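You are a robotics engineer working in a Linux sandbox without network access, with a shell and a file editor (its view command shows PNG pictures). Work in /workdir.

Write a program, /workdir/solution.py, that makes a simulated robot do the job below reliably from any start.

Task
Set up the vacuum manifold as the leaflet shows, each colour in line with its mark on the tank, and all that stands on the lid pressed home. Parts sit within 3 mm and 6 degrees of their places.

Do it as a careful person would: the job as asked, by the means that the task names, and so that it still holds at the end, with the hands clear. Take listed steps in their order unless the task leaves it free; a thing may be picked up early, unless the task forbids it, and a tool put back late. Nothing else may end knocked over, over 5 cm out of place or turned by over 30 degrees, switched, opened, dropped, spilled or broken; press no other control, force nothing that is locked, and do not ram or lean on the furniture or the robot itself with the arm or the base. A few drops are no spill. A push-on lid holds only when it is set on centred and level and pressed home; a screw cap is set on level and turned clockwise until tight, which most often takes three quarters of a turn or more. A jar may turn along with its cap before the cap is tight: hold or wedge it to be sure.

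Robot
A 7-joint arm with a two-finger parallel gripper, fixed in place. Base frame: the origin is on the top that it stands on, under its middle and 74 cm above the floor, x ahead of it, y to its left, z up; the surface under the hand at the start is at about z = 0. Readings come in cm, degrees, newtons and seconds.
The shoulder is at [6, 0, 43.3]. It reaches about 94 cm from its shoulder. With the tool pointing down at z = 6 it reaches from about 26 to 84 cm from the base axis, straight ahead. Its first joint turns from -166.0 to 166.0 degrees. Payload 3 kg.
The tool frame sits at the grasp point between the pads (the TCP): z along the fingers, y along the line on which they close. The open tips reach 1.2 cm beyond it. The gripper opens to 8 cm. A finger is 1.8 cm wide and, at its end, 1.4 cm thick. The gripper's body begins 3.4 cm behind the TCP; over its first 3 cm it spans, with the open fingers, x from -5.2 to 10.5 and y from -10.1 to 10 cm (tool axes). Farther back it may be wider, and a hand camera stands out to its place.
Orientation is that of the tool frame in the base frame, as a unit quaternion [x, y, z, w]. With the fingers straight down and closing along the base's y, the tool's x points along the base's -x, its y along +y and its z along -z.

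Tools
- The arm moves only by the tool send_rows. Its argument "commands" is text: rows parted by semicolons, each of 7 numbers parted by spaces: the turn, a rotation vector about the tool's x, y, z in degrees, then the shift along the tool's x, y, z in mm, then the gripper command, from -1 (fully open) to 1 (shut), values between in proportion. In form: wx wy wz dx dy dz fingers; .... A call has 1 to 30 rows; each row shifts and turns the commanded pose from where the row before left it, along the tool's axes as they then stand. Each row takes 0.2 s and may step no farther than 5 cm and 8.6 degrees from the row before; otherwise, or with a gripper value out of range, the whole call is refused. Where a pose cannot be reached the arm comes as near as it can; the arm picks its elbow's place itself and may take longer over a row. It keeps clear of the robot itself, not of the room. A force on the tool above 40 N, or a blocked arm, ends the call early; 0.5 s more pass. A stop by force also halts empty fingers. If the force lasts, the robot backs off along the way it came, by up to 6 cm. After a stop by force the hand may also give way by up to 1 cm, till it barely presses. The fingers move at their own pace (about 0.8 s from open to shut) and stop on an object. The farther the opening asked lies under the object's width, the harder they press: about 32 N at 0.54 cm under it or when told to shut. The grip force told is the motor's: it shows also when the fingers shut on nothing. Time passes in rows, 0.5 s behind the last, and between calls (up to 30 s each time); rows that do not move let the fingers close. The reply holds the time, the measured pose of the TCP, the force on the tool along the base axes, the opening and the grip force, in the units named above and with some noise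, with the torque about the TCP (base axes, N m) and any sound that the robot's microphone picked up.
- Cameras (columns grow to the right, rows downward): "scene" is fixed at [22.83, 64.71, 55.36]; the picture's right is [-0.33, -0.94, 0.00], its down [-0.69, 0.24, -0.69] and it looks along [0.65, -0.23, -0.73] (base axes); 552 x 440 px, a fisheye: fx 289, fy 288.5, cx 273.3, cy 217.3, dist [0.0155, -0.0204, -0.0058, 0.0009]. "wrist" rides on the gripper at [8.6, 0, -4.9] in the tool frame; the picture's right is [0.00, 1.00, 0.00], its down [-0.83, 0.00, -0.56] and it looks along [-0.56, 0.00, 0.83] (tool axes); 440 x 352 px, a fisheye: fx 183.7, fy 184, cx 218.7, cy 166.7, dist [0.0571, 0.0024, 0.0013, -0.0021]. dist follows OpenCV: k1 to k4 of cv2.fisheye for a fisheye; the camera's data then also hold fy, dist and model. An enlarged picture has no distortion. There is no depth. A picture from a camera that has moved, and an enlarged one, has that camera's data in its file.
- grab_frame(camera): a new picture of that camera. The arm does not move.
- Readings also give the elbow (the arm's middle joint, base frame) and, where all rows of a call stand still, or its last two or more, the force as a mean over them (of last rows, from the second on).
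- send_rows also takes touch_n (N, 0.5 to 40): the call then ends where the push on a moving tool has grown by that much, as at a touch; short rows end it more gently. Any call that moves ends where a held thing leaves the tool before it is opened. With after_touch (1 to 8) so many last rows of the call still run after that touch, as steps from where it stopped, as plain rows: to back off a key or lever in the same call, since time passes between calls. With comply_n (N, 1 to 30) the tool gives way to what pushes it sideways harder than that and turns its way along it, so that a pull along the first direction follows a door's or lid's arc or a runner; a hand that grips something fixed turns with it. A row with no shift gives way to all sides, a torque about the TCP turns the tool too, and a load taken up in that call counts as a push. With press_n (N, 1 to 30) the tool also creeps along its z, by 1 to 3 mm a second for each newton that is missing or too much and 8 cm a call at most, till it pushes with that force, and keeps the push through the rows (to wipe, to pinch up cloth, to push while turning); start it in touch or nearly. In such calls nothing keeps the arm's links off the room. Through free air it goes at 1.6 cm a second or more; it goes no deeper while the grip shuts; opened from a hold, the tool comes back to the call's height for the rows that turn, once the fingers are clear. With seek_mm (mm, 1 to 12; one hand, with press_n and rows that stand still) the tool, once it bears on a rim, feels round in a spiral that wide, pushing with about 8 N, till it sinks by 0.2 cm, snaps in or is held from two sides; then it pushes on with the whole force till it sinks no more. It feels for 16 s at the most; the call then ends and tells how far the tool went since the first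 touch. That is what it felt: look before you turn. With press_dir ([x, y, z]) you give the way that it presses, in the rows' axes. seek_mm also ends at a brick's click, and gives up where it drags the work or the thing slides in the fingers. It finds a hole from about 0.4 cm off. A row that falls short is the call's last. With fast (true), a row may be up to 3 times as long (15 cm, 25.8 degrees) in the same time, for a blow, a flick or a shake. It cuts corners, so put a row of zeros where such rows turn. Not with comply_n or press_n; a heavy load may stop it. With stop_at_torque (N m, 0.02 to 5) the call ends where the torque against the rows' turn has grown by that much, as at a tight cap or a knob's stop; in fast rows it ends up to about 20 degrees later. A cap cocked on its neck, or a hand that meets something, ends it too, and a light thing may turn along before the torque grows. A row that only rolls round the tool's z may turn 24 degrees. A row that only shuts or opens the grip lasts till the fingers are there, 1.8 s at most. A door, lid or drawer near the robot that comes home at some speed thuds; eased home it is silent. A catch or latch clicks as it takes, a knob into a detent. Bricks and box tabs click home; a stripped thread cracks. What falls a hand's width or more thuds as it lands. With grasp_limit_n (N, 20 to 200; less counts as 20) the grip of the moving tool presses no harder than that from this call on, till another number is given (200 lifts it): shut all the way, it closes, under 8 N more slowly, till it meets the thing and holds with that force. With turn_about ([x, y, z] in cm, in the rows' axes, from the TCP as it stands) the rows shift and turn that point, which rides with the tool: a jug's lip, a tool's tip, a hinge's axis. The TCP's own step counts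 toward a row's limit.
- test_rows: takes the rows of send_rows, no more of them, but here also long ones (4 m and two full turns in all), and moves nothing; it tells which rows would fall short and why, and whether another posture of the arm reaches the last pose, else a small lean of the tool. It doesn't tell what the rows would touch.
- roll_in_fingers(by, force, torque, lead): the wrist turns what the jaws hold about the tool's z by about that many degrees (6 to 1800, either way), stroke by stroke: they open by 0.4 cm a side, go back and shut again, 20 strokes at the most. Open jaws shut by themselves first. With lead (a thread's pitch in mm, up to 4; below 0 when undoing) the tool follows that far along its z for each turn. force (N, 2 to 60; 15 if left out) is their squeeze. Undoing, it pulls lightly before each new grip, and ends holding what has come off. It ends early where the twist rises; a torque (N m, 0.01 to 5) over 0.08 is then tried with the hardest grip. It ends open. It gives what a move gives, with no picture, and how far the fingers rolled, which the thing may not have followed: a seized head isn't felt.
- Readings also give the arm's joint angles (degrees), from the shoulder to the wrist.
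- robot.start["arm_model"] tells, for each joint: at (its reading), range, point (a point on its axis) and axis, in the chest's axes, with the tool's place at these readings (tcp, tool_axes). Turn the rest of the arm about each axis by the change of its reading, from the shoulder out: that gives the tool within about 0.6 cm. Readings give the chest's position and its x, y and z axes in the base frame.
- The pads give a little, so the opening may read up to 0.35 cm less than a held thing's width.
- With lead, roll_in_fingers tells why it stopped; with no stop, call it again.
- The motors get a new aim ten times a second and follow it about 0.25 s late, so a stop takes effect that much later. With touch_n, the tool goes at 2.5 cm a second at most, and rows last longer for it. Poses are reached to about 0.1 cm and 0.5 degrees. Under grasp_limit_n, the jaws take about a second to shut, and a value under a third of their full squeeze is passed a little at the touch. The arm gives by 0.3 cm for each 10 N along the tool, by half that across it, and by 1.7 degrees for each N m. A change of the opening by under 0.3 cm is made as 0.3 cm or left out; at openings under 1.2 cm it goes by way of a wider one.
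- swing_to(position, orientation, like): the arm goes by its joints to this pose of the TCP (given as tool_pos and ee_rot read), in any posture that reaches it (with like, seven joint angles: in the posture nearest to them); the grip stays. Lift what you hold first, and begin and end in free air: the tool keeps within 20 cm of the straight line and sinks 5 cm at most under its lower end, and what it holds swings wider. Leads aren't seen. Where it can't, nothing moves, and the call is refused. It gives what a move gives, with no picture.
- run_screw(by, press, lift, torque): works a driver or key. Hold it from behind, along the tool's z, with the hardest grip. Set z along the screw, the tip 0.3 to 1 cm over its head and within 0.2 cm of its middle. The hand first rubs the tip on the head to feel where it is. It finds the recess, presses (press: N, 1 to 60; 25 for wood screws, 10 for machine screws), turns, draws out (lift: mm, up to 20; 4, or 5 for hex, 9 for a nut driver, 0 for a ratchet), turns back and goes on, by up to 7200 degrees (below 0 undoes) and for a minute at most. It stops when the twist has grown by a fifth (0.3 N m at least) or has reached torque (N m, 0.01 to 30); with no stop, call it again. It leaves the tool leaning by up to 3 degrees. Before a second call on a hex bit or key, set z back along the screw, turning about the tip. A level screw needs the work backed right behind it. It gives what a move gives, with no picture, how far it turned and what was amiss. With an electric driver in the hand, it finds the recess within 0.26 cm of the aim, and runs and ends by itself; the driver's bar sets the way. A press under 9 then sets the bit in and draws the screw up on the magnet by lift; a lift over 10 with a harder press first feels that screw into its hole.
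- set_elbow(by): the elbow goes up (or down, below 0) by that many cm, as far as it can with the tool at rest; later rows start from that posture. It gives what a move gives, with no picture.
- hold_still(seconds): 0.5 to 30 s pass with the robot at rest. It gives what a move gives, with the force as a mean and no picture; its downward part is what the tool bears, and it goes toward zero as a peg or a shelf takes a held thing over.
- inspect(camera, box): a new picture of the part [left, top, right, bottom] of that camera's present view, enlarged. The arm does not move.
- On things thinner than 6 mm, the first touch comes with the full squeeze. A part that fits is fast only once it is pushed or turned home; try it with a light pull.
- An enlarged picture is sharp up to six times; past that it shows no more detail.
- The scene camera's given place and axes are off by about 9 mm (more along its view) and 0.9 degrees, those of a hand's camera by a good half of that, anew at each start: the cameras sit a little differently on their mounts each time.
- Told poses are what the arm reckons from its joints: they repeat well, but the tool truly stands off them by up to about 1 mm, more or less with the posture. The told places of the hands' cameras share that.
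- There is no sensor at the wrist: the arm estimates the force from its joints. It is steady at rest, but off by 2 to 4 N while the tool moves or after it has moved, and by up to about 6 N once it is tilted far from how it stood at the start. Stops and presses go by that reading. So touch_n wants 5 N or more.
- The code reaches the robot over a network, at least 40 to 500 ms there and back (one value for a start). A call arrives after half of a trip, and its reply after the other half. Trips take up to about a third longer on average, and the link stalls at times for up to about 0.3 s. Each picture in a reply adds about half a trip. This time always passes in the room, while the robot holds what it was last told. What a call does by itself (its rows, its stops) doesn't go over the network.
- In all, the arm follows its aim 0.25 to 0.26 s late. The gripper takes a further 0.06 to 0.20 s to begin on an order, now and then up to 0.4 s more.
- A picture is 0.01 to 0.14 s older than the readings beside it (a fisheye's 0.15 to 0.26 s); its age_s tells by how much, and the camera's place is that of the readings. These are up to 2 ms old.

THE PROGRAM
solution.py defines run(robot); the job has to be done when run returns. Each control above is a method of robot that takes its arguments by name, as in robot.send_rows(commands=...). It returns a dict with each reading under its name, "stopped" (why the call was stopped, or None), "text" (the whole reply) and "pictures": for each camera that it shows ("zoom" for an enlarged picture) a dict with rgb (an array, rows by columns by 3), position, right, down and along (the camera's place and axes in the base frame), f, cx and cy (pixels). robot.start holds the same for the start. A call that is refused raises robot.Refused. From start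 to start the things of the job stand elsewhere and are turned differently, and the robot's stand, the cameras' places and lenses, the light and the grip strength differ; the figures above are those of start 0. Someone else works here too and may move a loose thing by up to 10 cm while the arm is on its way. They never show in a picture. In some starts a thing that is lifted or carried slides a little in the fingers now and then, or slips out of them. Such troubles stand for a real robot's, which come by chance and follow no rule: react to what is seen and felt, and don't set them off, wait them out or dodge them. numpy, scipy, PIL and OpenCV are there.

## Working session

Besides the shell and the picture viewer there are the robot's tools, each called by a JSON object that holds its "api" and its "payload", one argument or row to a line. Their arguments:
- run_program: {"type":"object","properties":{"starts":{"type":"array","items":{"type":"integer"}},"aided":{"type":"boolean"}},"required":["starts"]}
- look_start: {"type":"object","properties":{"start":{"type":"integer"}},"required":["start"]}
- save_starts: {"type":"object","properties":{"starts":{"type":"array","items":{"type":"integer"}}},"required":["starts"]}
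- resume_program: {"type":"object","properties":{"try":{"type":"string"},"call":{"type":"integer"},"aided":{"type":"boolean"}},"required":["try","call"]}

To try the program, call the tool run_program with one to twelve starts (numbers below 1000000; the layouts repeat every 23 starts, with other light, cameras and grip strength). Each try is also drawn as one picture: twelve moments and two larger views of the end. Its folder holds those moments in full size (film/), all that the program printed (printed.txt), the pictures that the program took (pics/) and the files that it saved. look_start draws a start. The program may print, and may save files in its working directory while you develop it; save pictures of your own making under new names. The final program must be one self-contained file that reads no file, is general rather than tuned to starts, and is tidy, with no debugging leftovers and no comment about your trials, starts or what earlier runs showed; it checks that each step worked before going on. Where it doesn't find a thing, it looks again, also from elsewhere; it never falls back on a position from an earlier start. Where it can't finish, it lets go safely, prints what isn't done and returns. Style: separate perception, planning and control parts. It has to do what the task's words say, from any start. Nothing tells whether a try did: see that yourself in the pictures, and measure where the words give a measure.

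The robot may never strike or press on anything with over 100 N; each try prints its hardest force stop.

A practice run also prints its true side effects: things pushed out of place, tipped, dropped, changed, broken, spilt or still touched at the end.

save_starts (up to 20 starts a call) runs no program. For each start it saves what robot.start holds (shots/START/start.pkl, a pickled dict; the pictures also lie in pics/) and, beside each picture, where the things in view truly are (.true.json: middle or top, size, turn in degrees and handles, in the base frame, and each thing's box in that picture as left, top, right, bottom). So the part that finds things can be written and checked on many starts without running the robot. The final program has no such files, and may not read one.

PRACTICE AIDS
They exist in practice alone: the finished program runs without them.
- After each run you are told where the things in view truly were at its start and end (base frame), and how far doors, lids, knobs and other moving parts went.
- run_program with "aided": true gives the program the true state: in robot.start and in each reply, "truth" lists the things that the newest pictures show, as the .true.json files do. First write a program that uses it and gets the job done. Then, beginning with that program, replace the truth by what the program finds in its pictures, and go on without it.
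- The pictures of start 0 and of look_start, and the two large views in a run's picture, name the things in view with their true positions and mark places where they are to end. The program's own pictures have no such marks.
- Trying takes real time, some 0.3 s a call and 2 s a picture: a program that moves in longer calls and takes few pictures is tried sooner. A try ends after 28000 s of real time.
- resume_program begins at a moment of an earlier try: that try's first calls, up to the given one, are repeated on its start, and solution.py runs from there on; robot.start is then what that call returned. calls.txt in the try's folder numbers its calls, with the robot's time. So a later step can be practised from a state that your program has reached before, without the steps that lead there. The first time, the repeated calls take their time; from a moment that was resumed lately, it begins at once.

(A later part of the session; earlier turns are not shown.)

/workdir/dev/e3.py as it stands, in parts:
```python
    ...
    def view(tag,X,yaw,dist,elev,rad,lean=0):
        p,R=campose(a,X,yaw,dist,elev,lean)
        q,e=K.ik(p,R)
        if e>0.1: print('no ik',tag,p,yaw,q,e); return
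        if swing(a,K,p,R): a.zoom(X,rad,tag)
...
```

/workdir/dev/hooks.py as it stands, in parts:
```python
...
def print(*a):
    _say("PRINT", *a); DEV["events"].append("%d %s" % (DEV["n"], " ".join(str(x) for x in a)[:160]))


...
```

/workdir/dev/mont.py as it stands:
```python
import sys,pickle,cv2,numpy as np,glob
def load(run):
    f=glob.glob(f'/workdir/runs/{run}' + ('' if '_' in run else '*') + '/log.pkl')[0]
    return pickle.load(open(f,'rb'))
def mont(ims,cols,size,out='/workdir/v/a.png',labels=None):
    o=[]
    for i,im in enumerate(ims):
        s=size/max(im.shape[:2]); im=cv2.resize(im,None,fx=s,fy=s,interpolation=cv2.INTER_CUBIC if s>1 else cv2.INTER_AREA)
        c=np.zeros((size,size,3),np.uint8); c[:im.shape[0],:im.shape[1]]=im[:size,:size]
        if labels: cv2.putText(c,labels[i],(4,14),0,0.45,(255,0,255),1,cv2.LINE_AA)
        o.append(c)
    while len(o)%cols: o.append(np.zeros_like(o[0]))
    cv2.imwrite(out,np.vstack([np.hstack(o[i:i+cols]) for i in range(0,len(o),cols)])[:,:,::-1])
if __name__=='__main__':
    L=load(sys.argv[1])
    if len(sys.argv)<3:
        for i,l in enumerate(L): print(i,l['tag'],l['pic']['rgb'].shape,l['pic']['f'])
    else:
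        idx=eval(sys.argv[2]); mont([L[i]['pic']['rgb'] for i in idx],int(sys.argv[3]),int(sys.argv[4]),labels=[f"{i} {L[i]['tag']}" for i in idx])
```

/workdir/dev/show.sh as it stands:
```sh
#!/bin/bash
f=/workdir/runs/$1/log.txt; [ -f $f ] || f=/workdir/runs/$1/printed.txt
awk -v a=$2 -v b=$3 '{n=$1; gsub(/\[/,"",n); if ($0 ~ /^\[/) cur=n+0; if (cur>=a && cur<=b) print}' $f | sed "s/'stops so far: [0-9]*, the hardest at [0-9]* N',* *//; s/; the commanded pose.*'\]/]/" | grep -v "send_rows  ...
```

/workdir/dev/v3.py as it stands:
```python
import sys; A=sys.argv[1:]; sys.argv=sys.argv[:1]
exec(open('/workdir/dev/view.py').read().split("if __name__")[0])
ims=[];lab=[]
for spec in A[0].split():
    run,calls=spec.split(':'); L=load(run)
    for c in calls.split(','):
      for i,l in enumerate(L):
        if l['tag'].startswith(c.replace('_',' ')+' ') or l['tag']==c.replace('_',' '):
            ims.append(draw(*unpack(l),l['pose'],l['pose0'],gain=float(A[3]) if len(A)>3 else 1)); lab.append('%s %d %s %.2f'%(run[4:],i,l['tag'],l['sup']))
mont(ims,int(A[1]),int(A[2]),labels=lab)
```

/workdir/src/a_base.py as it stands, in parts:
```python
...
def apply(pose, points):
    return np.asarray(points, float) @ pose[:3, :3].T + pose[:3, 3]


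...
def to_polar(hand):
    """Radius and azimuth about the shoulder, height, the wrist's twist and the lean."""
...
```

{"api": "run_program", "payload": {
  "starts": [5,8,13,14,15,16,17,18,19,20,21,22],
  "aided": true
}}

```text
start 5: the program ran to its end; ended at 433 s after 207 calls; force stops 0; side effects: spe gauge is still touched; picture: runs/015_start5/film.png
truly, at the start (base frame, cm): manifold tank middle [50.0, 25.9, 4.3], turned -148.0 degrees; vial carrier middle [70.1, 45.7, 3.2], turned -130.0 degrees; manifold lid middle [30.4, 0.7, 1.9], turned -128.0 degrees; red vial middle [59.5, 52.2, 3.3], turned -148.0 degrees; yellow vial middle [68.0, 57.4, 3.3], turned -148.0 degrees; green vial middle [55.2, 49.5, 3.3], turned -148.0 degrees; blue vial middle [63.7, 54.8, 3.3], turned -148.0 degrees; red tap middle [60.7, 59.7, 2.9], turned -148.0 degrees; red cartridge middle [24.1, 21.2, 4.3], turned -134.0 degrees; yellow tap middle [52.2, 54.4, 2.9], turned -148.0 degrees; yellow cartridge middle [31.1, 28.4, 4.3], turned -134.0 degrees; green tap middle [64.9, 62.3, 2.9], turned -148.0 degrees; green cartridge middle [27.6, 24.8, 4.3], turned -134.0 degrees; blue tap middle [56.4, 57.1, 2.9], turned -148.0 degrees; blue cartridge middle [34.6, 32.0, 4.3], turned -134.0 degrees; black stopper middle [30.7, 35.8, 2.3], turned -134.0 degrees
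truly, at the end (base frame, cm): manifold tank middle [49.6, 25.6, 4.3], turned -148.0 degrees; vial carrier middle [50.7, 26.2, 4.4], turned -148.0 degrees; manifold lid middle [50.3, 26.2, 9.9], turned -148.0 degrees; red tap middle [60.7, 59.7, 2.9], turned -148.0 degrees; red cartridge middle [24.1, 21.2, 4.3], turned -134.0 degrees; yellow tap middle [52.2, 54.4, 2.9], turned -148.0 degrees; yellow cartridge middle [31.1, 28.4, 4.3], turned -134.0 degrees; green tap middle [64.9, 62.3, 2.9], turned -148.0 degrees; green cartridge middle [27.6, 24.8, 4.3], turned -134.0 degrees; blue tap middle [56.4, 57.1, 2.9], turned -148.0 degrees; blue cartridge middle [34.6, 32.0, 4.3], turned -134.0 degrees; black stopper middle [30.7, 35.8, 2.3], turned -134.0 degrees; black stopper middle [27.2, 32.2, 2.3], turned -134.0 degrees; vacuum gauge middle [49.8, 26.6, 14.2], turned -152.0 degrees; leaflet middle [68.5, 14.6, 13.3], turned -140.0 degrees; cartridge holder middle [27.4, 28.5, 0.9], turned -134.0 degrees
snaps 0 events 15

start 8: the program ran to its end; ended at 667 s after 425 calls; force stops 0; side effects: none; picture: runs/015_start8/film.png
truly, at the start (base frame, cm): manifold tank middle [23.3, -51.4, 4.3], turned 134.0 degrees; vial carrier middle [46.7, -67.0, 3.2], turned 117.0 degrees; manifold lid middle [4.2, -29.4, 1.9], turned 140.0 degrees; red vial middle [47.4, -48.8, 3.3], turned 119.0 degrees; yellow vial middle [52.3, -57.5, 3.3], turned 119.0 degrees; green vial middle [44.9, -44.4, 3.3], turned 119.0 degrees; blue vial middle [49.9, -53.1, 3.3], turned 119.0 degrees; red tap middle [54.9, -50.3, 2.9], turned 119.0 degrees; red cartridge middle [13.3, -22.8, 4.3], turned 129.0 degrees; yellow tap middle [50.0, -41.6, 2.9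], turned 119.0 degrees; yellow cartridge middle [19.6, -30.5, 4.3], turned 129.0 degrees; green tap middle [57.4, -54.6, 2.9], turned 119.0 degrees; green cartridge middle [16.4, -26.7, 4.3], turned 129.0 degrees; blue tap middle [52.4, -45.9, 2.9], turned 119.0 degrees; blue cartridge middle [22.8, -34.4, 4.3], turned 129.0 degrees; black stopper middle [27.0, -30.9, 2.3], turned 129.0 degrees
truly, at the end (base frame, cm): manifold tank middle [23.3, -51.5, 4.3], turned 134.0 degrees; manifold lid middle [24.0, -52.0, 9.9], turned 134.0 degrees; red cartridge middle [28.7, -56.9, 16.1], turned -46.0 degrees; yellow cartridge middle [26.5, -54.6, 16.1], turned 133.0 degrees; green tap middle [21.7, -49.2, 11.7], turned 134.0 degrees; green cartridge middle [21.5, -49.4, 16.1], turned 134.0 degrees; blue tap middle [19.5, -46.9, 11.7], turned 131.0 degrees; blue cartridge middle [19.3, -47.1, 16.1], turned 150.0 degrees; black stopper middle [17.1, -44.8, 11.1], turned 58.0 degrees; vacuum gauge middle [24.0, -52.0, 12.6], turned 133.0 degrees; leaflet middle [13.4, -73.6, 13.3], turned 134.0 degrees; cartridge holder middle [20.2, -26.8, 0.9], turned 129.0 degrees
snaps 11 events 6

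start 13: the program ran to its end; ended at 202 s after 129 calls; force stops 1, the hardest at 40 N; side effects: none; picture: runs/015_start13/film.png
truly, at the start (base frame, cm): manifold tank middle [48.8, 23.9, 4.3], turned -135.0 degrees; vial carrier middle [69.8, 46.3, 3.2], turned -129.0 degrees; manifold lid middle [29.3, 3.2, 1.9], turned -137.0 degrees; red vial middle [49.0, 43.2, 3.3], turned -147.0 degrees; yellow vial middle [57.4, 48.6, 3.3], turned -147.0 degrees; green vial middle [44.8, 40.5, 3.3], turned -147.0 degrees; blue vial middle [53.2, 45.9, 3.3], turned -147.0 degrees; red tap middle [50.0, 50.8, 2.9], turned -147.0 degrees; red cartridge middle [22.5, 17.3, 4.3], turned -145.0 degrees; yellow tap middle [41.6, 45.4, 2.9], turned -147.0 degrees; yellow cartridge middle [30.7, 23.0, 4.3], turned -145.0 degrees; green tap middle [54.2, 53.5, 2.9], turned -147.0 degrees; green cartridge middle [26.6, 20.2, 4.3], turned -145.0 degrees; blue tap middle [45.8, 48.1, 2.9], turned -147.0 degrees; blue cartridge middle [34.8, 25.9, 4.3], turned -145.0 degrees; black stopper middle [31.6, 30.4, 2.3], turned -145.0 degrees
truly, at the end (base frame, cm): manifold tank middle [48.8, 23.9, 4.3], turned -135.0 degrees; vial carrier middle [49.6, 24.6, 4.4], turned -135.0 degrees; manifold lid middle [49.6, 24.7, 9.9], turned -135.0 degrees; red tap middle [50.0, 50.8, 2.9], turned -147.0 degrees; red cartridge middle [22.5, 17.3, 4.3], turned -145.0 degrees; yellow tap middle [41.6, 45.4, 2.9], turned -147.0 degrees; yellow cartridge middle [30.7, 23.0, 4.3], turned -145.0 degrees; green tap middle [54.2, 53.5, 2.9], turned -147.0 degrees; green cartridge middle [26.6, 20.2, 4.3], turned -145.0 degrees; blue tap middle [45.8, 48.1, 2.9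], turned -147.0 degrees; blue cartridge middle [34.8, 25.9, 4.3], turned -145.0 degrees; black stopper middle [31.6, 30.4, 2.3], turned -145.0 degrees; black stopper middle [27.5, 27.5, 2.3], turned -145.0 degrees; vacuum gauge middle [20.6, 22.7, 2.6], turned -145.0 degrees; leaflet middle [67.2, 12.5, 13.3], turned -146.0 degrees; vial holder middle [49.6, 46.9, 0.9], turned -147.0 degrees
snaps 0 events 3

start 14: the program ran to its end; ended at 800 s after 433 calls; force stops 0; side effects: none; picture: runs/015_start14/film.png
truly, at the start (base frame, cm): manifold tank middle [33.1, -41.6, 4.3], turned 129.0 degrees; vial carrier middle [50.9, -62.4, 3.2], turned 132.0 degrees; manifold lid middle [6.2, -25.6, 1.9], turned 149.0 degrees; red vial middle [60.3, -50.6, 3.3], turned 151.0 degrees; yellow vial middle [69.0, -55.4, 3.3], turned 151.0 degrees; green vial middle [55.9, -48.1, 3.3], turned 151.0 degrees; blue vial middle [64.7, -53.0, 3.3], turned 151.0 degrees; red tap middle [67.5, -47.9, 2.9], turned 151.0 degrees; red cartridge middle [24.4, -13.1, 4.3], turned 129.0 degrees; yellow tap middle [58.7, -43.1, 2.9], turned 151.0 degrees; yellow cartridge middle [30.6, -20.9, 4.3], turned 129.0 degrees; green tap middle [71.9, -50.4, 2.9], turned 151.0 degrees; green cartridge middle [27.5, -17.0, 4.3], turned 129.0 degrees; blue tap middle [63.1, -45.5, 2.9], turned 151.0 degrees; blue cartridge middle [33.8, -24.8, 4.3], turned 129.0 degrees; vacuum gauge middle [29.6, -10.8, 2.6], turned 129.0 degrees
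truly, at the end (base frame, cm): manifold tank middle [33.1, -41.6, 4.3], turned 129.0 degrees; manifold lid middle [33.6, -42.4, 9.9], turned 129.0 degrees; red tap middle [38.2, -47.5, 11.7], turned 129.0 degrees; red cartridge middle [37.9, -47.6, 16.1], turned -96.0 degrees; yellow tap middle [36.1, -45.0, 11.7], turned 128.0 degrees; yellow cartridge middle [35.9, -45.2, 16.1], turned 127.0 degrees; green tap middle [31.5, -39.4, 11.7], turned 130.0 degrees; green cartridge middle [31.3, -39.6, 16.1], turned 129.0 degrees; blue tap middle [29.5, -37.0, 11.7], turned 130.0 degrees; blue cartridge middle [29.3, -37.1, 16.1], turned 148.0 degrees; black stopper middle [40.0, -50.1, 11.1], turned 85.0 degrees; black stopper middle [27.3, -34.7, 11.1], turned 52.0 degrees; vacuum gauge middle [33.6, -42.4, 12.6], turned 129.0 degrees; leaflet middle [24.3, -66.0, 13.3], turned 150.0 degrees; cartridge holder middle [31.2, -17.2, 0.9], turned 129.0 degrees
snaps 11 events 4

start 15: the program ran to its end; ended at 366 s after 183 calls; force stops 0; side effects: spe lid is still touched; picture: runs/015_start15/film.png
truly, at the start (base frame, cm): manifold tank middle [19.0, 52.5, 4.3], turned -97.0 degrees; vial carrier middle [18.4, 81.1, 3.2], turned -65.0 degrees; manifold lid middle [20.3, 21.3, 1.9], turned -68.0 degrees; red vial middle [3.5, 64.0, 3.3], turned -63.0 degrees; yellow vial middle [-1.0, 72.9, 3.3], turned -63.0 degrees; green vial middle [5.8, 59.6, 3.3], turned -63.0 degrees; blue vial middle [1.2, 68.5, 3.3], turned -63.0 degrees; red tap middle [-3.9, 65.8, 2.9], turned -63.0 degrees; red cartridge middle [7.0, 32.1, 4.3], turned -74.0 degrees; yellow tap middle [0.6, 56.9, 2.9], turned -63.0 degrees; yellow cartridge middle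 [4.3, 41.7, 4.3], turned -74.0 degrees; green tap middle [-6.2, 70.3, 2.9], turned -63.0 degrees; green cartridge middle [5.6, 36.9, 4.3], turned -74.0 degrees; blue tap middle [-1.6, 61.4, 2.9], turned -63.0 degrees; blue cartridge middle [2.9, 46.6, 4.3], turned -74.0 degrees; black stopper middle [-2.4, 45.1, 2.3], turned -74.0 degrees
truly, at the end (base frame, cm): manifold tank middle [19.0, 52.5, 4.3], turned -97.0 degrees; vial carrier middle [19.1, 53.7, 4.4], turned -96.0 degrees; manifold lid middle [3.2, 55.6, 25.4], turned -106.0 degrees; red vial middle [19.8, 60.5, 4.5], turned -156.0 degrees; yellow vial middle [19.5, 57.3, 4.5], turned -51.0 degrees; green vial middle [18.7, 50.1, 4.5], turned -141.0 degrees; blue vial middle [18.3, 47.0, 4.5], turned -52.0 degrees; red tap middle [-3.9, 65.8, 2.9], turned -63.0 degrees; red cartridge middle [7.0, 32.1, 4.3], turned -74.0 degrees; yellow tap middle [0.6, 56.9, 2.9], turned -63.0 degrees; yellow cartridge middle [4.3, 41.7, 4.3], turned -74.0 degrees; green tap middle [-6.2, 70.3, 2.9], turned -63.0 degrees; green cartridge middle [5.6, 36.9, 4.3], turned -74.0 degrees; blue tap middle [-1.6, 61.4, 2.9], turned -63.0 degrees; blue cartridge middle [2.9, 46.6, 4.3], turned -74.0 degrees; black stopper middle [-2.4, 45.1, 2.3], turned -74.0 degrees
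snaps 0 events 7

start 16: the program ran to its end; ended at 526 s after 348 calls; force stops 0; side effects: none; picture: runs/015_start16/film.png
truly, at the start (base frame, cm): manifold tank middle [41.3, -36.3, 4.3], turned 136.0 degrees; vial carrier middle [59.4, -59.7, 3.2], turned 137.0 degrees; manifold lid middle [23.7, -14.8, 1.9], turned 133.0 degrees; red vial middle [64.8, -41.9, 3.3], turned 121.0 degrees; yellow vial middle [69.9, -50.5, 3.3], turned 121.0 degrees; green vial middle [62.2, -37.6, 3.3], turned 121.0 degrees; blue vial middle [67.3, -46.2, 3.3], turned 121.0 degrees; red tap middle [72.3, -43.2, 2.9], turned 121.0 degrees; red cartridge middle [33.0, -5.4, 4.3], turned 123.0 degrees; yellow tap middle [67.2, -34.6, 2.9], turned 121.0 degrees; yellow cartridge middle [38.3, -13.8, 4.3], turned 123.0 degrees; green tap middle [74.8, -47.5, 2.9], turned 121.0 degrees; green cartridge middle [35.6, -9.6, 4.3], turned 123.0 degrees; blue tap middle [69.7, -38.9, 2.9], turned 121.0 degrees; blue cartridge middle [41.0, -18.1, 4.3], turned 123.0 degrees; black stopper middle [45.7, -15.1, 2.3], turned 123.0 degrees
truly, at the end (base frame, cm): manifold tank middle [41.3, -36.3, 4.3], turned 136.0 degrees; vial carrier middle [42.0, -37.0, 4.4], turned 137.0 degrees; manifold lid middle [42.1, -37.1, 9.9], turned 137.0 degrees; red tap middle [47.3, -41.5, 11.7], turned 139.0 degrees; red cartridge middle [32.9, -5.4, 4.3], turned 122.0 degrees; yellow tap middle [45.0, -39.3, 11.7], turned 136.0 degrees; yellow cartridge middle [38.3, -13.9, 4.3], turned 123.0 degrees; green tap middle [39.7, -34.4, 11.7], turned 137.0 degrees; green cartridge middle [35.6, -9.6, 4.3], turned 123.0 degrees; blue tap middle [69.7, -38.9, 2.9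], turned 121.0 degrees; blue cartridge middle [41.0, -18.1, 4.3], turned 123.0 degrees; black stopper middle [49.4, -44.0, 11.1], turned 92.0 degrees; black stopper middle [34.9, -30.2, 11.1], turned 60.0 degrees; vacuum gauge middle [42.1, -37.1, 12.6], turned 137.0 degrees; vial holder middle [68.4, -42.6, 0.9], turned 121.0 degrees
snaps 6 events 17

start 17: the program ran to its end; ended at 609 s after 401 calls; force stops 0; side effects: none; picture: runs/015_start17/film.png
truly, at the start (base frame, cm): manifold tank middle [52.2, -16.2, 4.3], turned -177.0 degrees; vial carrier middle [80.6, -18.3, 3.2], turned 159.0 degrees; manifold lid middle [23.4, -17.9, 1.9], turned -170.0 degrees; red vial middle [75.4, -3.1, 3.3], turned -157.0 degrees; yellow vial middle [84.6, 0.8, 3.3], turned -157.0 degrees; green vial middle [70.8, -5.0, 3.3], turned -157.0 degrees; blue vial middle [80.0, -1.2, 3.3], turned -157.0 degrees; red tap middle [77.8, 4.2, 2.9], turned -157.0 degrees; red cartridge middle [35.3, -4.7, 4.3], turned -160.0 degrees; yellow tap middle [68.6, 0.3, 2.9], turned -157.0 degrees; yellow cartridge middle [44.7, -1.2, 4.3], turned -160.0 degrees; green tap middle [82.4, 6.1, 2.9], turned -157.0 degrees; green cartridge middle [40.0, -3.0, 4.3], turned -160.0 degrees; blue tap middle [73.2, 2.2, 2.9], turned -157.0 degrees; blue cartridge middle [49.4, 0.5, 4.3], turned -160.0 degrees; black stopper middle [47.5, 5.7, 2.3], turned -160.0 degrees
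truly, at the end (base frame, cm): manifold tank middle [52.2, -16.2, 4.3], turned -177.0 degrees; vial carrier middle [53.1, -16.1, 4.4], turned -177.0 degrees; manifold lid middle [53.3, -16.1, 9.9], turned -177.0 degrees; blue vial middle [46.3, -16.4, 4.5], turned 138.0 degrees; red tap middle [60.1, -15.4, 11.7], turned -177.0 degrees; red cartridge middle [60.1, -15.7, 16.1], turned -159.0 degrees; yellow tap middle [56.9, -15.6, 11.7], turned -177.0 degrees; yellow cartridge middle [56.9, -15.9, 16.1], turned 166.0 degrees; green tap middle [49.7, -16.0, 11.7], turned -176.0 degrees; green cartridge middle [49.7, -16.3, 16.1], turned -149.0 degrees; blue tap middle [46.5, -16.2, 11.7], turned -177.0 degrees; blue cartridge middle [46.5, -16.4, 16.1], turned -177.0 degrees; black stopper middle [43.3, -16.6, 11.1], turned 108.0 degrees; vacuum gauge middle [53.3, -16.1, 12.6], turned -177.0 degrees; leaflet middle [59.3, -39.8, 13.3], turned -172.0 degrees; cartridge holder middle [41.4, 0.5, 0.9], turned -160.0 degrees
snaps 11 events 2

start 18: the program ran to its end; ended at 52 s after 35 calls; force stops 0; side effects: none; picture: runs/015_start18/film.png
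truly, at the start (base frame, cm): manifold tank middle [39.9, -37.3, 4.3], turned 130.0 degrees; vial carrier middle [63.2, -58.0, 3.2], turned 133.0 degrees; manifold lid middle [17.0, -21.2, 1.9], turned 133.0 degrees; red vial middle [58.5, -33.7, 3.3], turned 143.0 degrees; yellow vial middle [66.5, -39.7, 3.3], turned 143.0 degrees; green vial middle [54.5, -30.7, 3.3], turned 143.0 degrees; blue vial middle [62.5, -36.7, 3.3], turned 143.0 degrees; red tap middle [66.0, -32.1, 2.9], turned 143.0 degrees; red cartridge middle [38.8, -8.5, 4.3], turned 104.0 degrees; yellow tap middle [58.0, -26.1, 2.9], turned 143.0 degrees; yellow cartridge middle [41.1, -18.2, 4.3], turned 104.0 degrees; green tap middle [70.0, -35.1, 2.9], turned 143.0 degrees; green cartridge middle [40.0, -13.3, 4.3], turned 104.0 degrees; blue tap middle [62.0, -29.1, 2.9], turned 143.0 degrees; blue cartridge middle [42.3, -23.1, 4.3], turned 104.0 degrees; black stopper middle [47.7, -21.8, 2.3], turned 104.0 degrees
truly, at the end (base frame, cm): manifold tank middle [39.9, -37.3, 4.3], turned 130.0 degrees; vial carrier middle [70.6, -54.9, 3.2], turned 133.0 degrees; manifold lid middle [17.0, -21.2, 1.9], turned 133.0 degrees; red vial middle [58.5, -33.7, 3.3], turned 143.0 degrees; yellow vial middle [66.5, -39.7, 3.3], turned 143.0 degrees; green vial middle [54.5, -30.7, 3.3], turned 143.0 degrees; blue vial middle [62.5, -36.7, 3.3], turned 143.0 degrees; red tap middle [66.0, -32.1, 2.9], turned 143.0 degrees; red cartridge middle [38.8, -8.5, 4.3], turned 104.0 degrees; yellow tap middle [58.0, -26.1, 2.9], turned 143.0 degrees; yellow cartridge middle [41.1, -18.2, 4.3], turned 104.0 degrees; green tap middle [70.0, -35.1, 2.9], turned 143.0 degrees; green cartridge middle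 [40.0, -13.3, 4.3], turned 104.0 degrees; blue tap middle [62.0, -29.1, 2.9], turned 143.0 degrees; blue cartridge middle [42.3, -23.1, 4.3], turned 104.0 degrees; black stopper middle [47.7, -21.8, 2.3], turned 104.0 degrees
snaps 0 events 2

start 19: the program ran to its end; ended at 740 s after 434 calls; force stops 0; side effects: none; picture: runs/015_start19/film.png
truly, at the start (base frame, cm): manifold tank middle [41.2, -32.3, 4.3], turned 134.0 degrees; vial carrier middle [66.4, -50.7, 3.2], turned 132.0 degrees; manifold lid middle [22.3, -9.7, 1.9], turned 135.0 degrees; red vial middle [67.7, -36.5, 3.3], turned 154.0 degrees; yellow vial middle [76.7, -40.9, 3.3], turned 154.0 degrees; green vial middle [63.2, -34.3, 3.3], turned 154.0 degrees; blue vial middle [72.2, -38.7, 3.3], turned 154.0 degrees; red tap middle [74.7, -33.5, 2.9], turned 154.0 degrees; red cartridge middle [31.4, -4.6, 4.3], turned 133.0 degrees; yellow tap middle [65.8, -29.1, 2.9], turned 154.0 degrees; yellow cartridge middle [38.2, -11.8, 4.3], turned 133.0 degrees; green cartridge middle [34.8, -8.2, 4.3], turned 133.0 degrees; blue tap middle [70.3, -31.3, 2.9], turned 154.0 degrees; blue cartridge middle [41.7, -15.5, 4.3], turned 133.0 degrees; black stopper middle [45.7, -11.7, 2.3], turned 133.0 degrees; black stopper middle [42.2, -8.1, 2.3], turned 133.0 degrees
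truly, at the end (base frame, cm): manifold tank middle [41.2, -32.3, 4.3], turned 134.0 degrees; vial carrier middle [42.1, -33.2, 4.4], turned 134.0 degrees; manifold lid middle [41.9, -32.9, 9.9], turned 134.0 degrees; red tap middle [46.9, -37.6, 11.7], turned 135.0 degrees; red cartridge middle [46.7, -37.8, 16.1], turned 134.0 degrees; yellow cartridge middle [44.4, -35.5, 16.1], turned 135.0 degrees; green tap middle [39.6, -30.1, 11.7], turned 134.0 degrees; green cartridge middle [39.4, -30.3, 16.1], turned 136.0 degrees; blue tap middle [37.4, -27.8, 11.7], turned 134.0 degrees; blue cartridge middle [37.2, -28.1, 16.1], turned 153.0 degrees; black stopper middle [35.0, -25.7, 11.1], turned 56.0 degrees; vacuum gauge middle [41.9, -32.9, 12.6], turned 134.0 degrees; leaflet middle [27.6, -54.9, 13.3], turned 130.0 degrees; cartridge holder middle [38.5, -8.1, 0.9], turned 133.0 degrees
snaps 11 events 6

start 20: the program ran to its end; ended at 782 s after 419 calls; force stops 0; side effects: none; picture: runs/015_start20/film.png
truly, at the start (base frame, cm): manifold tank middle [40.5, -35.5, 4.3], turned 135.0 degrees; vial carrier middle [60.6, -59.2, 3.2], turned 156.0 degrees; manifold lid middle [17.3, -17.4, 1.9], turned 146.0 degrees; red vial middle [62.0, -42.1, 3.3], turned 137.0 degrees; yellow vial middle [69.2, -49.0, 3.3], turned 137.0 degrees; green vial middle [58.3, -38.7, 3.3], turned 137.0 degrees; blue vial middle [65.6, -45.5, 3.3], turned 137.0 degrees; red tap middle [69.6, -41.3, 2.9], turned 137.0 degrees; red cartridge middle [29.4, -9.3, 4.3], turned 138.0 degrees; yellow tap middle [62.3, -34.5, 2.9], turned 137.0 degrees; yellow cartridge middle [36.9, -15.9, 4.3], turned 138.0 degrees; green tap middle [73.2,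 -44.8, 2.9], turned 137.0 degrees; green cartridge middle [33.1, -12.6, 4.3], turned 138.0 degrees; blue tap middle [65.9, -37.9, 2.9], turned 137.0 degrees; blue cartridge middle [40.6, -19.3, 4.3], turned 138.0 degrees; black stopper middle [44.3, -15.2, 2.3], turned 138.0 degrees
truly, at the end (base frame, cm): manifold tank middle [40.5, -35.5, 4.3], turned 135.0 degrees; vial carrier middle [41.2, -36.3, 4.4], turned 135.0 degrees; manifold lid middle [41.1, -36.2, 9.9], turned 135.0 degrees; red cartridge middle [45.9, -41.0, 16.1], turned 132.0 degrees; yellow cartridge middle [43.6, -38.7, 16.1], turned 134.0 degrees; green tap middle [38.8, -33.4, 11.7], turned 135.0 degrees; green cartridge middle [38.6, -33.6, 16.1], turned 135.0 degrees; blue tap middle [36.5, -31.1, 11.7], turned 135.0 degrees; blue cartridge middle [36.3, -31.3, 16.1], turned 160.0 degrees; black stopper middle [34.1, -29.1, 11.1], turned 57.0 degrees; vacuum gauge middle [41.1, -36.2, 12.6], turned 135.0 degrees; leaflet middle [25.7, -56.1, 13.3], turned 131.0 degrees; cartridge holder middle [36.8, -12.2, 0.9], turned 138.0 degrees
snaps 11 events 4

start 21: the program ran to its end; ended at 703 s after 454 calls; force stops 1, the hardest at 40 N; side effects: none; picture: runs/015_start21/film.png
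truly, at the start (base frame, cm): manifold tank middle [43.8, 32.4, 4.3], turned -143.0 degrees; vial carrier middle [63.4, 51.5, 3.2], turned -142.0 degrees; manifold lid middle [26.5, 7.5, 1.9], turned -115.0 degrees; red vial middle [44.9, 56.3, 3.3], turned -161.0 degrees; yellow vial middle [54.4, 59.5, 3.3], turned -161.0 degrees; green vial middle [40.2, 54.6, 3.3], turned -161.0 degrees; blue vial middle [49.7, 57.9, 3.3], turned -161.0 degrees; red tap middle [47.8, 63.4, 2.9], turned -161.0 degrees; red cartridge middle [13.3, 28.8, 4.3], turned -157.0 degrees; yellow tap middle [38.3, 60.1, 2.9], turned -161.0 degrees; yellow cartridge middle [22.5, 32.7, 4.3], turned -157.0 degrees; green tap middle [52.5, 65.0, 2.9], turned -161.0 degrees; green cartridge middle [17.9, 30.8, 4.3], turned -157.0 degrees; blue tap middle [43.1, 61.7, 2.9], turned -161.0 degrees; blue cartridge middle [27.1, 34.7, 4.3], turned -157.0 degrees; black stopper middle [25.0, 39.7, 2.3], turned -157.0 degrees
truly, at the end (base frame, cm): manifold tank middle [43.8, 32.4, 4.3], turned -143.0 degrees; vial carrier middle [44.7, 33.0, 4.4], turned -143.0 degrees; manifold lid middle [44.5, 33.0, 9.9], turned -143.0 degrees; red tap middle [49.8, 37.3, 11.7], turned -141.0 degrees; red cartridge middle [49.9, 37.1, 16.1], turned -159.0 degrees; yellow tap middle [47.2, 35.4, 11.7], turned -143.0 degrees; yellow cartridge middle [47.4, 35.2, 16.1], turned -143.0 degrees; green tap middle [41.4, 31.1, 11.7], turned -143.0 degrees; green cartridge middle [41.6, 30.9, 16.1], turned -143.0 degrees; blue tap middle [38.9, 29.2, 11.7], turned -143.0 degrees; blue cartridge middle [39.1, 28.9, 16.1], turned -143.0 degrees; black stopper middle [52.5, 39.0, 11.1], turned 172.0 degrees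; black stopper middle [36.5, 27.0, 11.1], turned 140.0 degrees; vacuum gauge middle [44.5, 33.0, 12.6], turned -143.0 degrees; leaflet middle [55.8, 6.9, 13.3], turned -137.0 degrees; cartridge holder middle [19.1, 34.3, 0.9], turned -157.0 degrees
snaps 11 events 12

start 22: the program ran to its end; ended at 207 s after 116 calls; force stops 0; side effects: none; picture: runs/015_start22/film.png
truly, at the start (base frame, cm): manifold tank middle [39.7, -34.9, 4.3], turned 147.0 degrees; vial carrier middle [57.2, -57.6, 3.2], turned 127.0 degrees; manifold lid middle [14.8, -20.4, 1.9], turned 138.0 degrees; red vial middle [66.3, -45.5, 3.3], turned 165.0 degrees; yellow vial middle [75.9, -48.2, 3.3], turned 165.0 degrees; green vial middle [61.4, -44.2, 3.3], turned 165.0 degrees; blue vial middle [71.1, -46.9, 3.3], turned 165.0 degrees; red tap middle [72.6, -41.3, 2.9], turned 165.0 degrees; red cartridge middle [30.3, -3.3, 4.3], turned 138.0 degrees; yellow tap middle [62.9, -38.7, 2.9], turned 165.0 degrees; yellow cartridge middle [37.8, -10.0, 4.3], turned 138.0 degrees; green tap middle [77.4, -42.6, 2.9], turned 165.0 degrees; green cartridge middle [34.0, -6.7, 4.3], turned 138.0 degrees; blue tap middle [67.8, -40.0, 2.9], turned 165.0 degrees; blue cartridge middle [41.5, -13.4, 4.3], turned 138.0 degrees; black stopper middle [45.1, -9.3, 2.3], turned 138.0 degrees
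truly, at the end (base frame, cm): manifold tank middle [39.7, -34.9, 4.3], turned 147.0 degrees; vial carrier middle [40.5, -35.4, 4.4], turned 148.0 degrees; manifold lid middle [19.6, -16.2, 1.9], turned 138.0 degrees; red vial middle [46.3, -39.0, 4.5], turned 88.0 degrees; yellow vial middle [43.4, -37.4, 4.5], turned -18.0 degrees; green vial middle [37.5, -33.4, 4.5], turned 103.0 degrees; blue vial middle [34.8, -31.8, 4.5], turned 148.0 degrees; red tap middle [72.6, -41.3, 2.9], turned 165.0 degrees; red cartridge middle [30.3, -3.3, 4.3], turned 138.0 degrees; yellow tap middle [62.9, -38.7, 2.9], turned 165.0 degrees; yellow cartridge middle [37.8, -10.0, 4.3], turned 138.0 degrees; green tap middle [77.4, -42.6, 2.9], turned 165.0 degrees; green cartridge middle [34.0, -6.7, 4.3], turned 138.0 degrees; blue tap middle [67.8, -40.0, 2.9], turned 165.0 degrees; blue cartridge middle [41.5, -13.4, 4.3], turned 138.0 degrees; black stopper middle [45.1, -9.3, 2.3], turned 138.0 degrees
snaps 0 events 2
```

```bash
cd /workdir; for s in 5 13 15 16 18 22 8 14 17 19 20 21; do echo == $s; cat runs/015_start$s/events.txt | cut -c1-150; done
```

```text
== 5
140 askew gauge 165.0
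150 sought gauge False [-0.4  -0.35  0.66]
151 Trying again: the gauge did not go in.
162 sought gauge False [-0.22 -0.05  0.65]
163 Trying again: the gauge did not go in.
163 askew gauge 6.8
173 sought gauge False [-0.07 -0.05  0.65]
174 Trying again: the gauge did not go in.
184 sought gauge False [-0.35  0.21  0.63]
185 Trying again: the gauge did not go in.
195 sought gauge False [-0.12 -0.03  0.63]
196 Trying again: the gauge did not go in.
206 sought gauge False [-0.27  0.1   0.64]
207 Trying again: the arm fell short of its aim.
207 Not done: the gauge could not be put in its place
== 13
128    TRUE held lid [-0.35  0.04  1.49] yaw -0.4 tilt 1/0.4
129 stopped in row 3: the force on the tool passed its limit at 40 N (the  [15.1, 29.5, 13.9, 127.1, -17.6, 36.7, -2.1]
129 Not done: it slipped out of the fingers
== 15
117 Trying again: the tank is not where it was.
130 Trying again: the tank is not where it was.
144 Trying again: the tank is not where it was.
157 Trying again: the tank is not where it was.
170 Trying again: the tank is not where it was.
183 Trying again: the tank is not where it was.
183 Not done: the lid could not be put in its place
== 16
217 askew red tap -11.7
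234 twist red tap 13.9
263 askew yellow tap 3.2
280 twist yellow tap -4.0
338 out of reach, approached as far as the arm can: row 10 (row 10: joint  [-163.6, -84.6, 90.2, 79.8, 84.7, 90.6, -4.2]
338 Trying again: the arm fell short of its aim.
340 out of reach, approached as far as the arm can: row 1 (row 1: joint 1  [-163.6, -83.3, 91.5, 79.8, 83.2, 89.6, -4.1]
340 Trying again: the arm fell short of its aim.
342 out of reach, approached as far as the arm can: row 1 (row 1: joint 1  [-163.6, -83.3, 91.5, 79.8, 83.2, 89.6, -4.1]
342 Trying again: the arm fell short of its aim.
344 out of reach, approached as far as the arm can: row 1 (row 1: joint 1  [-163.6, -83.3, 91.5, 79.8, 83.2, 89.6, -4.1]
344 Trying again: the arm fell short of its aim.
346 out of reach, approached as far as the arm can: row 1 (row 1: joint 1  [-163.6, -83.3, 91.5, 79.8, 83.2, 89.6, -4.1]
346 Trying again: the arm fell short of its aim.
348 out of reach, approached as far as the arm can: row 1 (row 1: joint 1  [-163.6, -83.3, 91.5, 79.8, 83.2, 89.6, -4.1]
348 Trying again: the arm fell short of its aim.
348 Not done: the blue tap could not be put in its place
== 18
30 Trying again: the carrier is not where it was.
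35 Not done: there is no free way to the carrier
== 22
111 Trying again: the lid is not where it was.
116 Not done: there is no free way to the lid
== 8
206 askew red tap -1.1
238 askew yellow tap -21.8
253 twist yellow tap 18.8
281 askew green tap 10.8
298 twist green tap -10.7
336    TRUE seated blue tap [-0.07 -0.01  0.03] yaw -2.8 tilt 0/0.0
== 14
215 askew red tap -15.5
230 twist red tap 15.4
255 askew yellow tap -4.4
270 twist yellow tap 4.3
== 17
262 askew green tap -7.2
277 twist green tap 7.6
== 19
130 askew gauge -23.1
146 twist gauge 22.6
212 askew red tap -11.5
228 twist red tap 12.6
283 askew green tap -5.4
299 twist green tap 3.5
== 20
130 askew gauge 7.1
147 twist gauge -6.9
239 askew yellow tap 9.9
254 twist yellow tap -10.1
== 21
32    TRUE held carrier [-0.03 -0.06  0.47] yaw 0.0 tilt 0/0.0
32 slid carrier [ 0.05 -0.01 -0.39 -0.03 -0.45 -0.45]
131 askew gauge 3.8
148 twist gauge -3.9
213 askew red tap -24.2
229    TRUE turn red tap [-0.1  -0.05  0.01] yaw 3.3 tilt 0/0.0
229 twist red tap 26.7
248 stopped in row 4: the force on the tool passed its limit at 40 N (the  [28.7, 32.5, 10.6, 120.3, -11.7, 28.1, 11.4]
286 askew green tap -5.4
301 twist green tap 6.2
329 askew blue tap 14.6
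346 twist blue tap -14.9
```

```bash
cd /workdir; echo ---5; dev/show.sh 015_start5 135 175 200; echo ---13; dev/show.sh 015_start13 112 130 200; echo ---15; dev/show.sh 015_start15 105 135; echo ---16;  dev/show.sh 015_start16 325 340 300;  sed -n 330,340p runs/015_start16/calls.txt
```

```text
---5
[137 249]    fit locate cartridge tray sup 0.82 n 175 [-0.04 -0.16  0.04 -0.    0.   -0.23]
[140 257] EVENT askew gauge 165.0
[144 266]    fit locate lid sup 0.76 n 209 [-0.07 -0.06 -0.06  0.    0.   -0.28]
[146 268]    fit locate lid sup 0.75 n 393 [-0.01  0.   -0.02  0.    0.   -0.  ]
[147 268]    fit locate_held gauge sup 0.31 n 11 [ 0.    0.    0.06 -0.    0.    0.  ]
[147 268]    lower gauge home [51.02 26.59 13.89]
[149 271]       ~  ['stopped in row 3: TOUCH'] [51.02, 26.59, 15.29] F [1.5, -0.4, -0.1] op 3.85
[150 281]       ~ 10 ['the tool went since the first touch: [-0.34, -0.19, 0.04]', 'stopped in row 8: it sank and bears again, or is held from two sides'] [50.62, 26.24, 14.55] F [1.3, 0.3, 1.5] op 3.
[150 281]    LOWERED gauge False [-0.4  -0.35  0.66] [1.3, 0.3, 1.5]
[150 281] EVENT sought gauge False [-0.4  -0.35  0.66]
[151 282] PRINT Trying again: the gauge did not go in.
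[155 290]    fit locate lid sup 0.79 n 212 [ 0.43  0.16 -0.05 -0.    0.    0.41]
[157 292]    fit locate lid sup 0.79 n 406 [-0.   -0.01 -0.04  0.    0.   -0.04]
[158 292]    fit locate_held gauge sup 0.15 n 9 [ 0.01 -0.    0.    0.    0.15 -0.  ]
[158 292]    lower gauge home [50.82 26.17 13.88]
[160 296]       ~  ['stopped in row 8: TOUCH'] [50.89, 26.21, 14.56] F [1.2, -0.3, 1.1] op 3.85
[161 298]       ~ 10 [] [50.87, 26.18, 14.54] F [1.6, 0.4, 9.7] op 3.85
[162 315]       ~ 10 ['the tool went since the first touch: [-0.27, -0.07, 0.01]'] [50.6, 26.12, 14.53] F [3.1, 0.3, 6.1] op 3.85
[162 315]    LOWERED gauge False [-0.22 -0.05  0.65] [3.1, 0.3, 6.1]
[162 315] EVENT sought gauge False [-0.22 -0.05  0.65]
[163 316] PRINT Trying again: the gauge did not go in.
[163 316] EVENT askew gauge 6.8
[166 319]    fit locate lid sup 0.76 n 213 [ 0.14 -0.   -0.04 -0.    0.   -0.05]
[168 321]    fit locate lid sup 0.74 n 401 [ 0.01 -0.   -0.01 -0.   -0.   -0.01]
[169 321]    fit locate_held gauge sup 0.24 n 10 [-0.01 -0.02 -0.21  0.03 -0.42 -0.01]
[169 321]    lower gauge home [50.69 26.1  13.9 ]
[171 325]       ~  ['stopped in row 6: TOUCH'] [50.71, 26.17, 14.56] F [0.4, 1.6, 0.7] op 3.85
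[172 327]       ~ 10 [] [50.73, 26.15, 14.51] F [0.5, 0.6, 9.1] op 3.85
[173 344]       ~ 10 ['the tool went since the first touch: [-0.11, -0.09, 0.03]'] [50.62, 26.05, 14.55] F [12.3, 6.9, 3.3] op 3.85
[173 344]    LOWERED gauge False [-0.07 -0.05  0.65] [12.3, 6.9, 3.3]
[173 344] EVENT sought gauge False [-0.07 -0.05  0.65]
[174 345] PRINT Trying again: the gauge did not go in.
---13
[112 171]       ~  ['stopped in row 8: TOUCH'] [44.9, 19.74, 7.46] F [1.0, -0.5, 3.0] op 1.47
[112 171]    LOWERED vial True [0.01 0.04 0.06] [1.0, -0.5, 3.0]
[115 174]    fit stands_right blue vial sup 0.39 n 20 [-0.03 -0.04 -0.28 -0.89 -0.58 -0.01]
[115 174]    TRUE seated blue vial [ 0.08 -0.01  0.03] yaw -0.2 tilt 0/0.0
[115 174] GRASP lid [ 23.47   7.77   3.42 -35.19 -12.  ] ways 17 16
[118 183]    fit locate lid sup 0.80 n 211 [-0.06  0.1  -0.03 -0.   -0.   -0.  ]
[124 197]    fit locate tank sup 0.91 n 135 [ 0.1  -0.1  -0.01  0.   -0.    0.03]
[126 199]    fit locate tank sup 0.86 n 260 [-0.01  0.01  0.    0.   -0.    0.02]
[128 201]    fit locate_held lid sup 0.11 n 32 [ 0.03 -0.    0.31  0.   -0.4  -0.38]
[128 201] EVENT    TRUE held lid [-0.35  0.04  1.49] yaw -0.4 tilt 1/0.4
[128 201]    lower lid home [49.52 24.52 11.41]
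[129 202]       ~  ['stopped in row 3: the force on the tool passed its limit at 40 N (the readings are from after the stop)'] [49.53, 24.6, 13.38] F [2.7, 0.6, 2.3] op 0.0
[129 202] EVENT stopped in row 3: the force on the tool passed its limit at 40 N (the  [15.1, 29.5, 13.9, 127.1, -17.6, 36.7, -2.1]
[129 202] PRINT Not done: it slipped out of the fingers
[129 202] END tank [49.53 24.55  0.  ] -134.6
[129 202] END cartridge tray [27.08 23.87  0.09] -145.2
[129 202] END vial tray [49.67 46.85  0.07] -147.4
[129 202] cpu 14 wall 390 snaps 0
---15
[107 214]    fit stands_right blue vial sup 0.60 n 37 [ 0.21  0.02  0.04  0.07 -2.96  0.  ]
[107 214]    TRUE seated blue vial [-0.05  0.03  0.02] yaw -0.1 tilt 0/0.0
[107 214] GRASP lid [ 25.67  56.33   3.46 -10.52 -16.  ] ways 13 13
[111 223]    fit locate lid sup 0.78 n 172 [ 0.04  0.09 -0.04 -0.    0.   -0.01]
[117 239]    fit locate tank sup 0.00 n 0 [0. 0. 0. 0. 0. 0.]
[117 239] PRINT Trying again: the tank is not where it was.
[121 244]    fit candidates tank sup 0.17 n 36 [ 0.2   0.09 -0.11  0.    0.   -1.66]
[128 258]    fit candidates tank sup 0.86 n 135 [-0.17 -0.05  0.03 -0.   -0.    0.08]
[130 264]    fit locate tank sup 0.00 n 0 [0. 0. 0. 0. 0. 0.]
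[130 264] PRINT Trying again: the tank is not where it was.
[134 270]    fit candidates tank sup 0.28 n 29 [-0.28  0.01 -0.01  0.    0.    0.72]
[135 270]    fit candidates tank sup 0.19 n 35 [ 0.12  0.   -0.11  0.    0.   -1.54]
---16
[325 487]    fit locate lid sup 0.59 n 211 [-0.04 -0.01 -0.03 -0.   -0.   -0.06]
[326 487]    fit read_turn green tap sup 0.61 n 67 [ 0.01  0.02  0.02  0.   -0.    0.  ]
[326 487]    fit read_turn green tap sup 0.80 n 27 [ 0.   -0.03 -0.    0.    0.   -0.92]
[326 487] TURN green tap -0.9
[326 487]    TRUE turn green tap [-0.05 -0.02 -0.03] yaw 0.5 tilt 0/0.0
[330 495]    fit locate lid sup 0.83 n 284 [-0.03 -0.    0.05  0.   -0.    0.07]
[332 500]       ~  ['stopped in row 11: TOUCH'] [39.6, -34.65, 15.05] F [1.3, -1.3, 1.3] op 0.0
[333 502]       ~ 20 ['heard: snap'] [39.54, -34.62, 14.93] F [-0.4, 0.1, 18.8] op 0.0
[334 503]       ~ 2 [] [39.55, -34.63, 14.93] F [-0.7, -1.3, 0.3] op 0.0
[335 505] press_on green tap 1
[335 505] GRASP blue tap [ 74.5  -31.67   4.67  27.64   0.  ] ways 13 12
[338 512]       ~  ['out of reach, approached as far as the arm can: row 10 (row 10: joint 1 at its end (1 is at the shoulder); short by 2.8 cm and 0.0 degrees)'] [67.04, -37.59, 26.9] F [0.5, -0.2, -1.5] op 2.5
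[338 512] EVENT out of reach, approached as far as the arm can: row 10 (row 10: joint  [-163.6, -84.6, 90.2, 79.8, 84.7, 90.6, -4.2]
[338 512] PRINT Trying again: the arm fell short of its aim.
[338 512] GRASP blue tap [ 74.5  -31.67   4.67  27.64   0.  ] ways 13 12
[340 515]       ~  ['out of reach, approached as far as the arm can: row 1 (row 1: joint 1 at its end (1 is at the shoulder); short by 2.8 cm and 0.0 degrees)'] [67.05, -37.6, 26.94] F [2.3, 0.8, -1.0] op 2.5
[340 515] EVENT out of reach, approached as far as the arm can: row 1 (row 1: joint 1  [-163.6, -83.3, 91.5, 79.8, 83.2, 89.6, -4.1]
[340 515] PRINT Trying again: the arm fell short of its aim.
[340 515] GRASP blue tap [ 74.5  -31.67   4.67  27.64   0.  ] ways 13 12
330 495.4 s inspect
331 497.2 s send_rows
332 500.0 s send_rows
333 501.7 s send_rows
334 503.3 s send_rows
335 504.7 s send_rows
336 507.0 s send_rows
337 508.7 s set_elbow
338 511.6 s send_rows
339 513.9 s set_elbow
340 514.7 s send_rows
```

```bash
cd /workdir; export OMP_NUM_THREADS=1 OPENBLAS_NUM_THREADS=1; dev/show.sh 015_start5 128 137 200 | tail -4; dev/show.sh 015_start5 202 210 250; python3 - <<'E'
import sys; sys.argv=sys.argv[:1]
exec(open('/workdir/dev/view.py').read().split("if __name__")[0])
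for l in load('015_start5'):
    if 'locate_held gauge' in l['tag']:
        T=l['truth']; T=T['things'] if isinstance(T,dict) else T
        print(l['tag'],to_polar(l['hand']),l['hand'][:3,3],apply(l['pose0'],[0,0,1.85]),[(t['centre'],t['tilt'],t['yaw']) for t in T if 'gauge' in t['name']])
E
python3 dev/v3.py "015_start5:146,147,158,169 015_start13:128 015_start15:117,130,111" 4 380 1.2
```

```text
[134 241]    fit stands_right lid sup 0.80 n 214 [-0.06 -0.06 -0.09 -0.2   0.57 -0.26]
[134 241]    TRUE seated lid [-0.02  0.13 -0.  ] yaw -0.5 tilt 0/0.0
[134 241] GRASP gauge [30.14 59.45  3.95 73.39 -0.  ] ways 14 13
[137 249]    fit locate cartridge tray sup 0.82 n 175 [-0.04 -0.16  0.04 -0.    0.   -0.23]
[202 409]    fit locate_held gauge sup 0.19 n 8 [ 0.01 -0.04 -0.01 -0.01  0.04 -0.03]
[202 409]    lower gauge home [50.41 26.19 13.89]
[204 413]       ~  ['stopped in row 8: TOUCH'] [50.47, 26.23, 14.53] F [0.8, 0.3, 1.8] op 3.85
[205 414]       ~ 10 [] [50.47, 26.18, 14.51] F [0.9, 0.6, 8.8] op 3.85
[206 431]       ~ 10 ['the tool went since the first touch: [-0.31, 0.12, 0.03]'] [50.14, 26.29, 14.53] F [8.5, -8.8, 7.6] op 3.85
[206 431]    LOWERED gauge False [-0.27  0.1   0.64] [8.5, -8.8, 7.6]
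[206 431] EVENT sought gauge False [-0.27  0.1   0.64]
[207 432] PRINT Trying again: the arm fell short of its aim.
[207 432] PRINT Not done: the gauge could not be put in its place
[207 432] END tank [50.37 26.21 -0.03] -147.5
[207 432] END cartridge tray [27.38 28.51  0.04] -134.2
[207 432] END vial tray [60.21 55.75  0.11] -148.0
[207 432] cpu 16 wall 931 snaps 0
147 locate_held gauge [  52.25   30.63   16.2  -106.81    0.36] [50.96 26.62 16.2 ] [50.99 26.59 14.84] []
158 locate_held gauge [51.89 30.26 16.1  57.33  0.2 ] [50.82 26.15 16.1 ] [50.78 26.18 14.74] []
169 locate_held gauge [51.75 30.26 16.13 50.99  0.13] [50.7  26.08 16.13] [50.65 26.1  14.77] []
180 locate_held gauge [51.76 30.38 16.13 58.04 -0.05] [50.65 26.18 16.13] [50.6  26.21 14.77] []
191 locate_held gauge [51.61 30.41 16.11 58.42  0.36] [50.51 26.12 16.11] [50.47 26.14 14.75] []
202 locate_held gauge [51.52 30.57 16.12 58.22 -0.06] [50.36 26.2  16.12] [50.31 26.22 14.76] []
```

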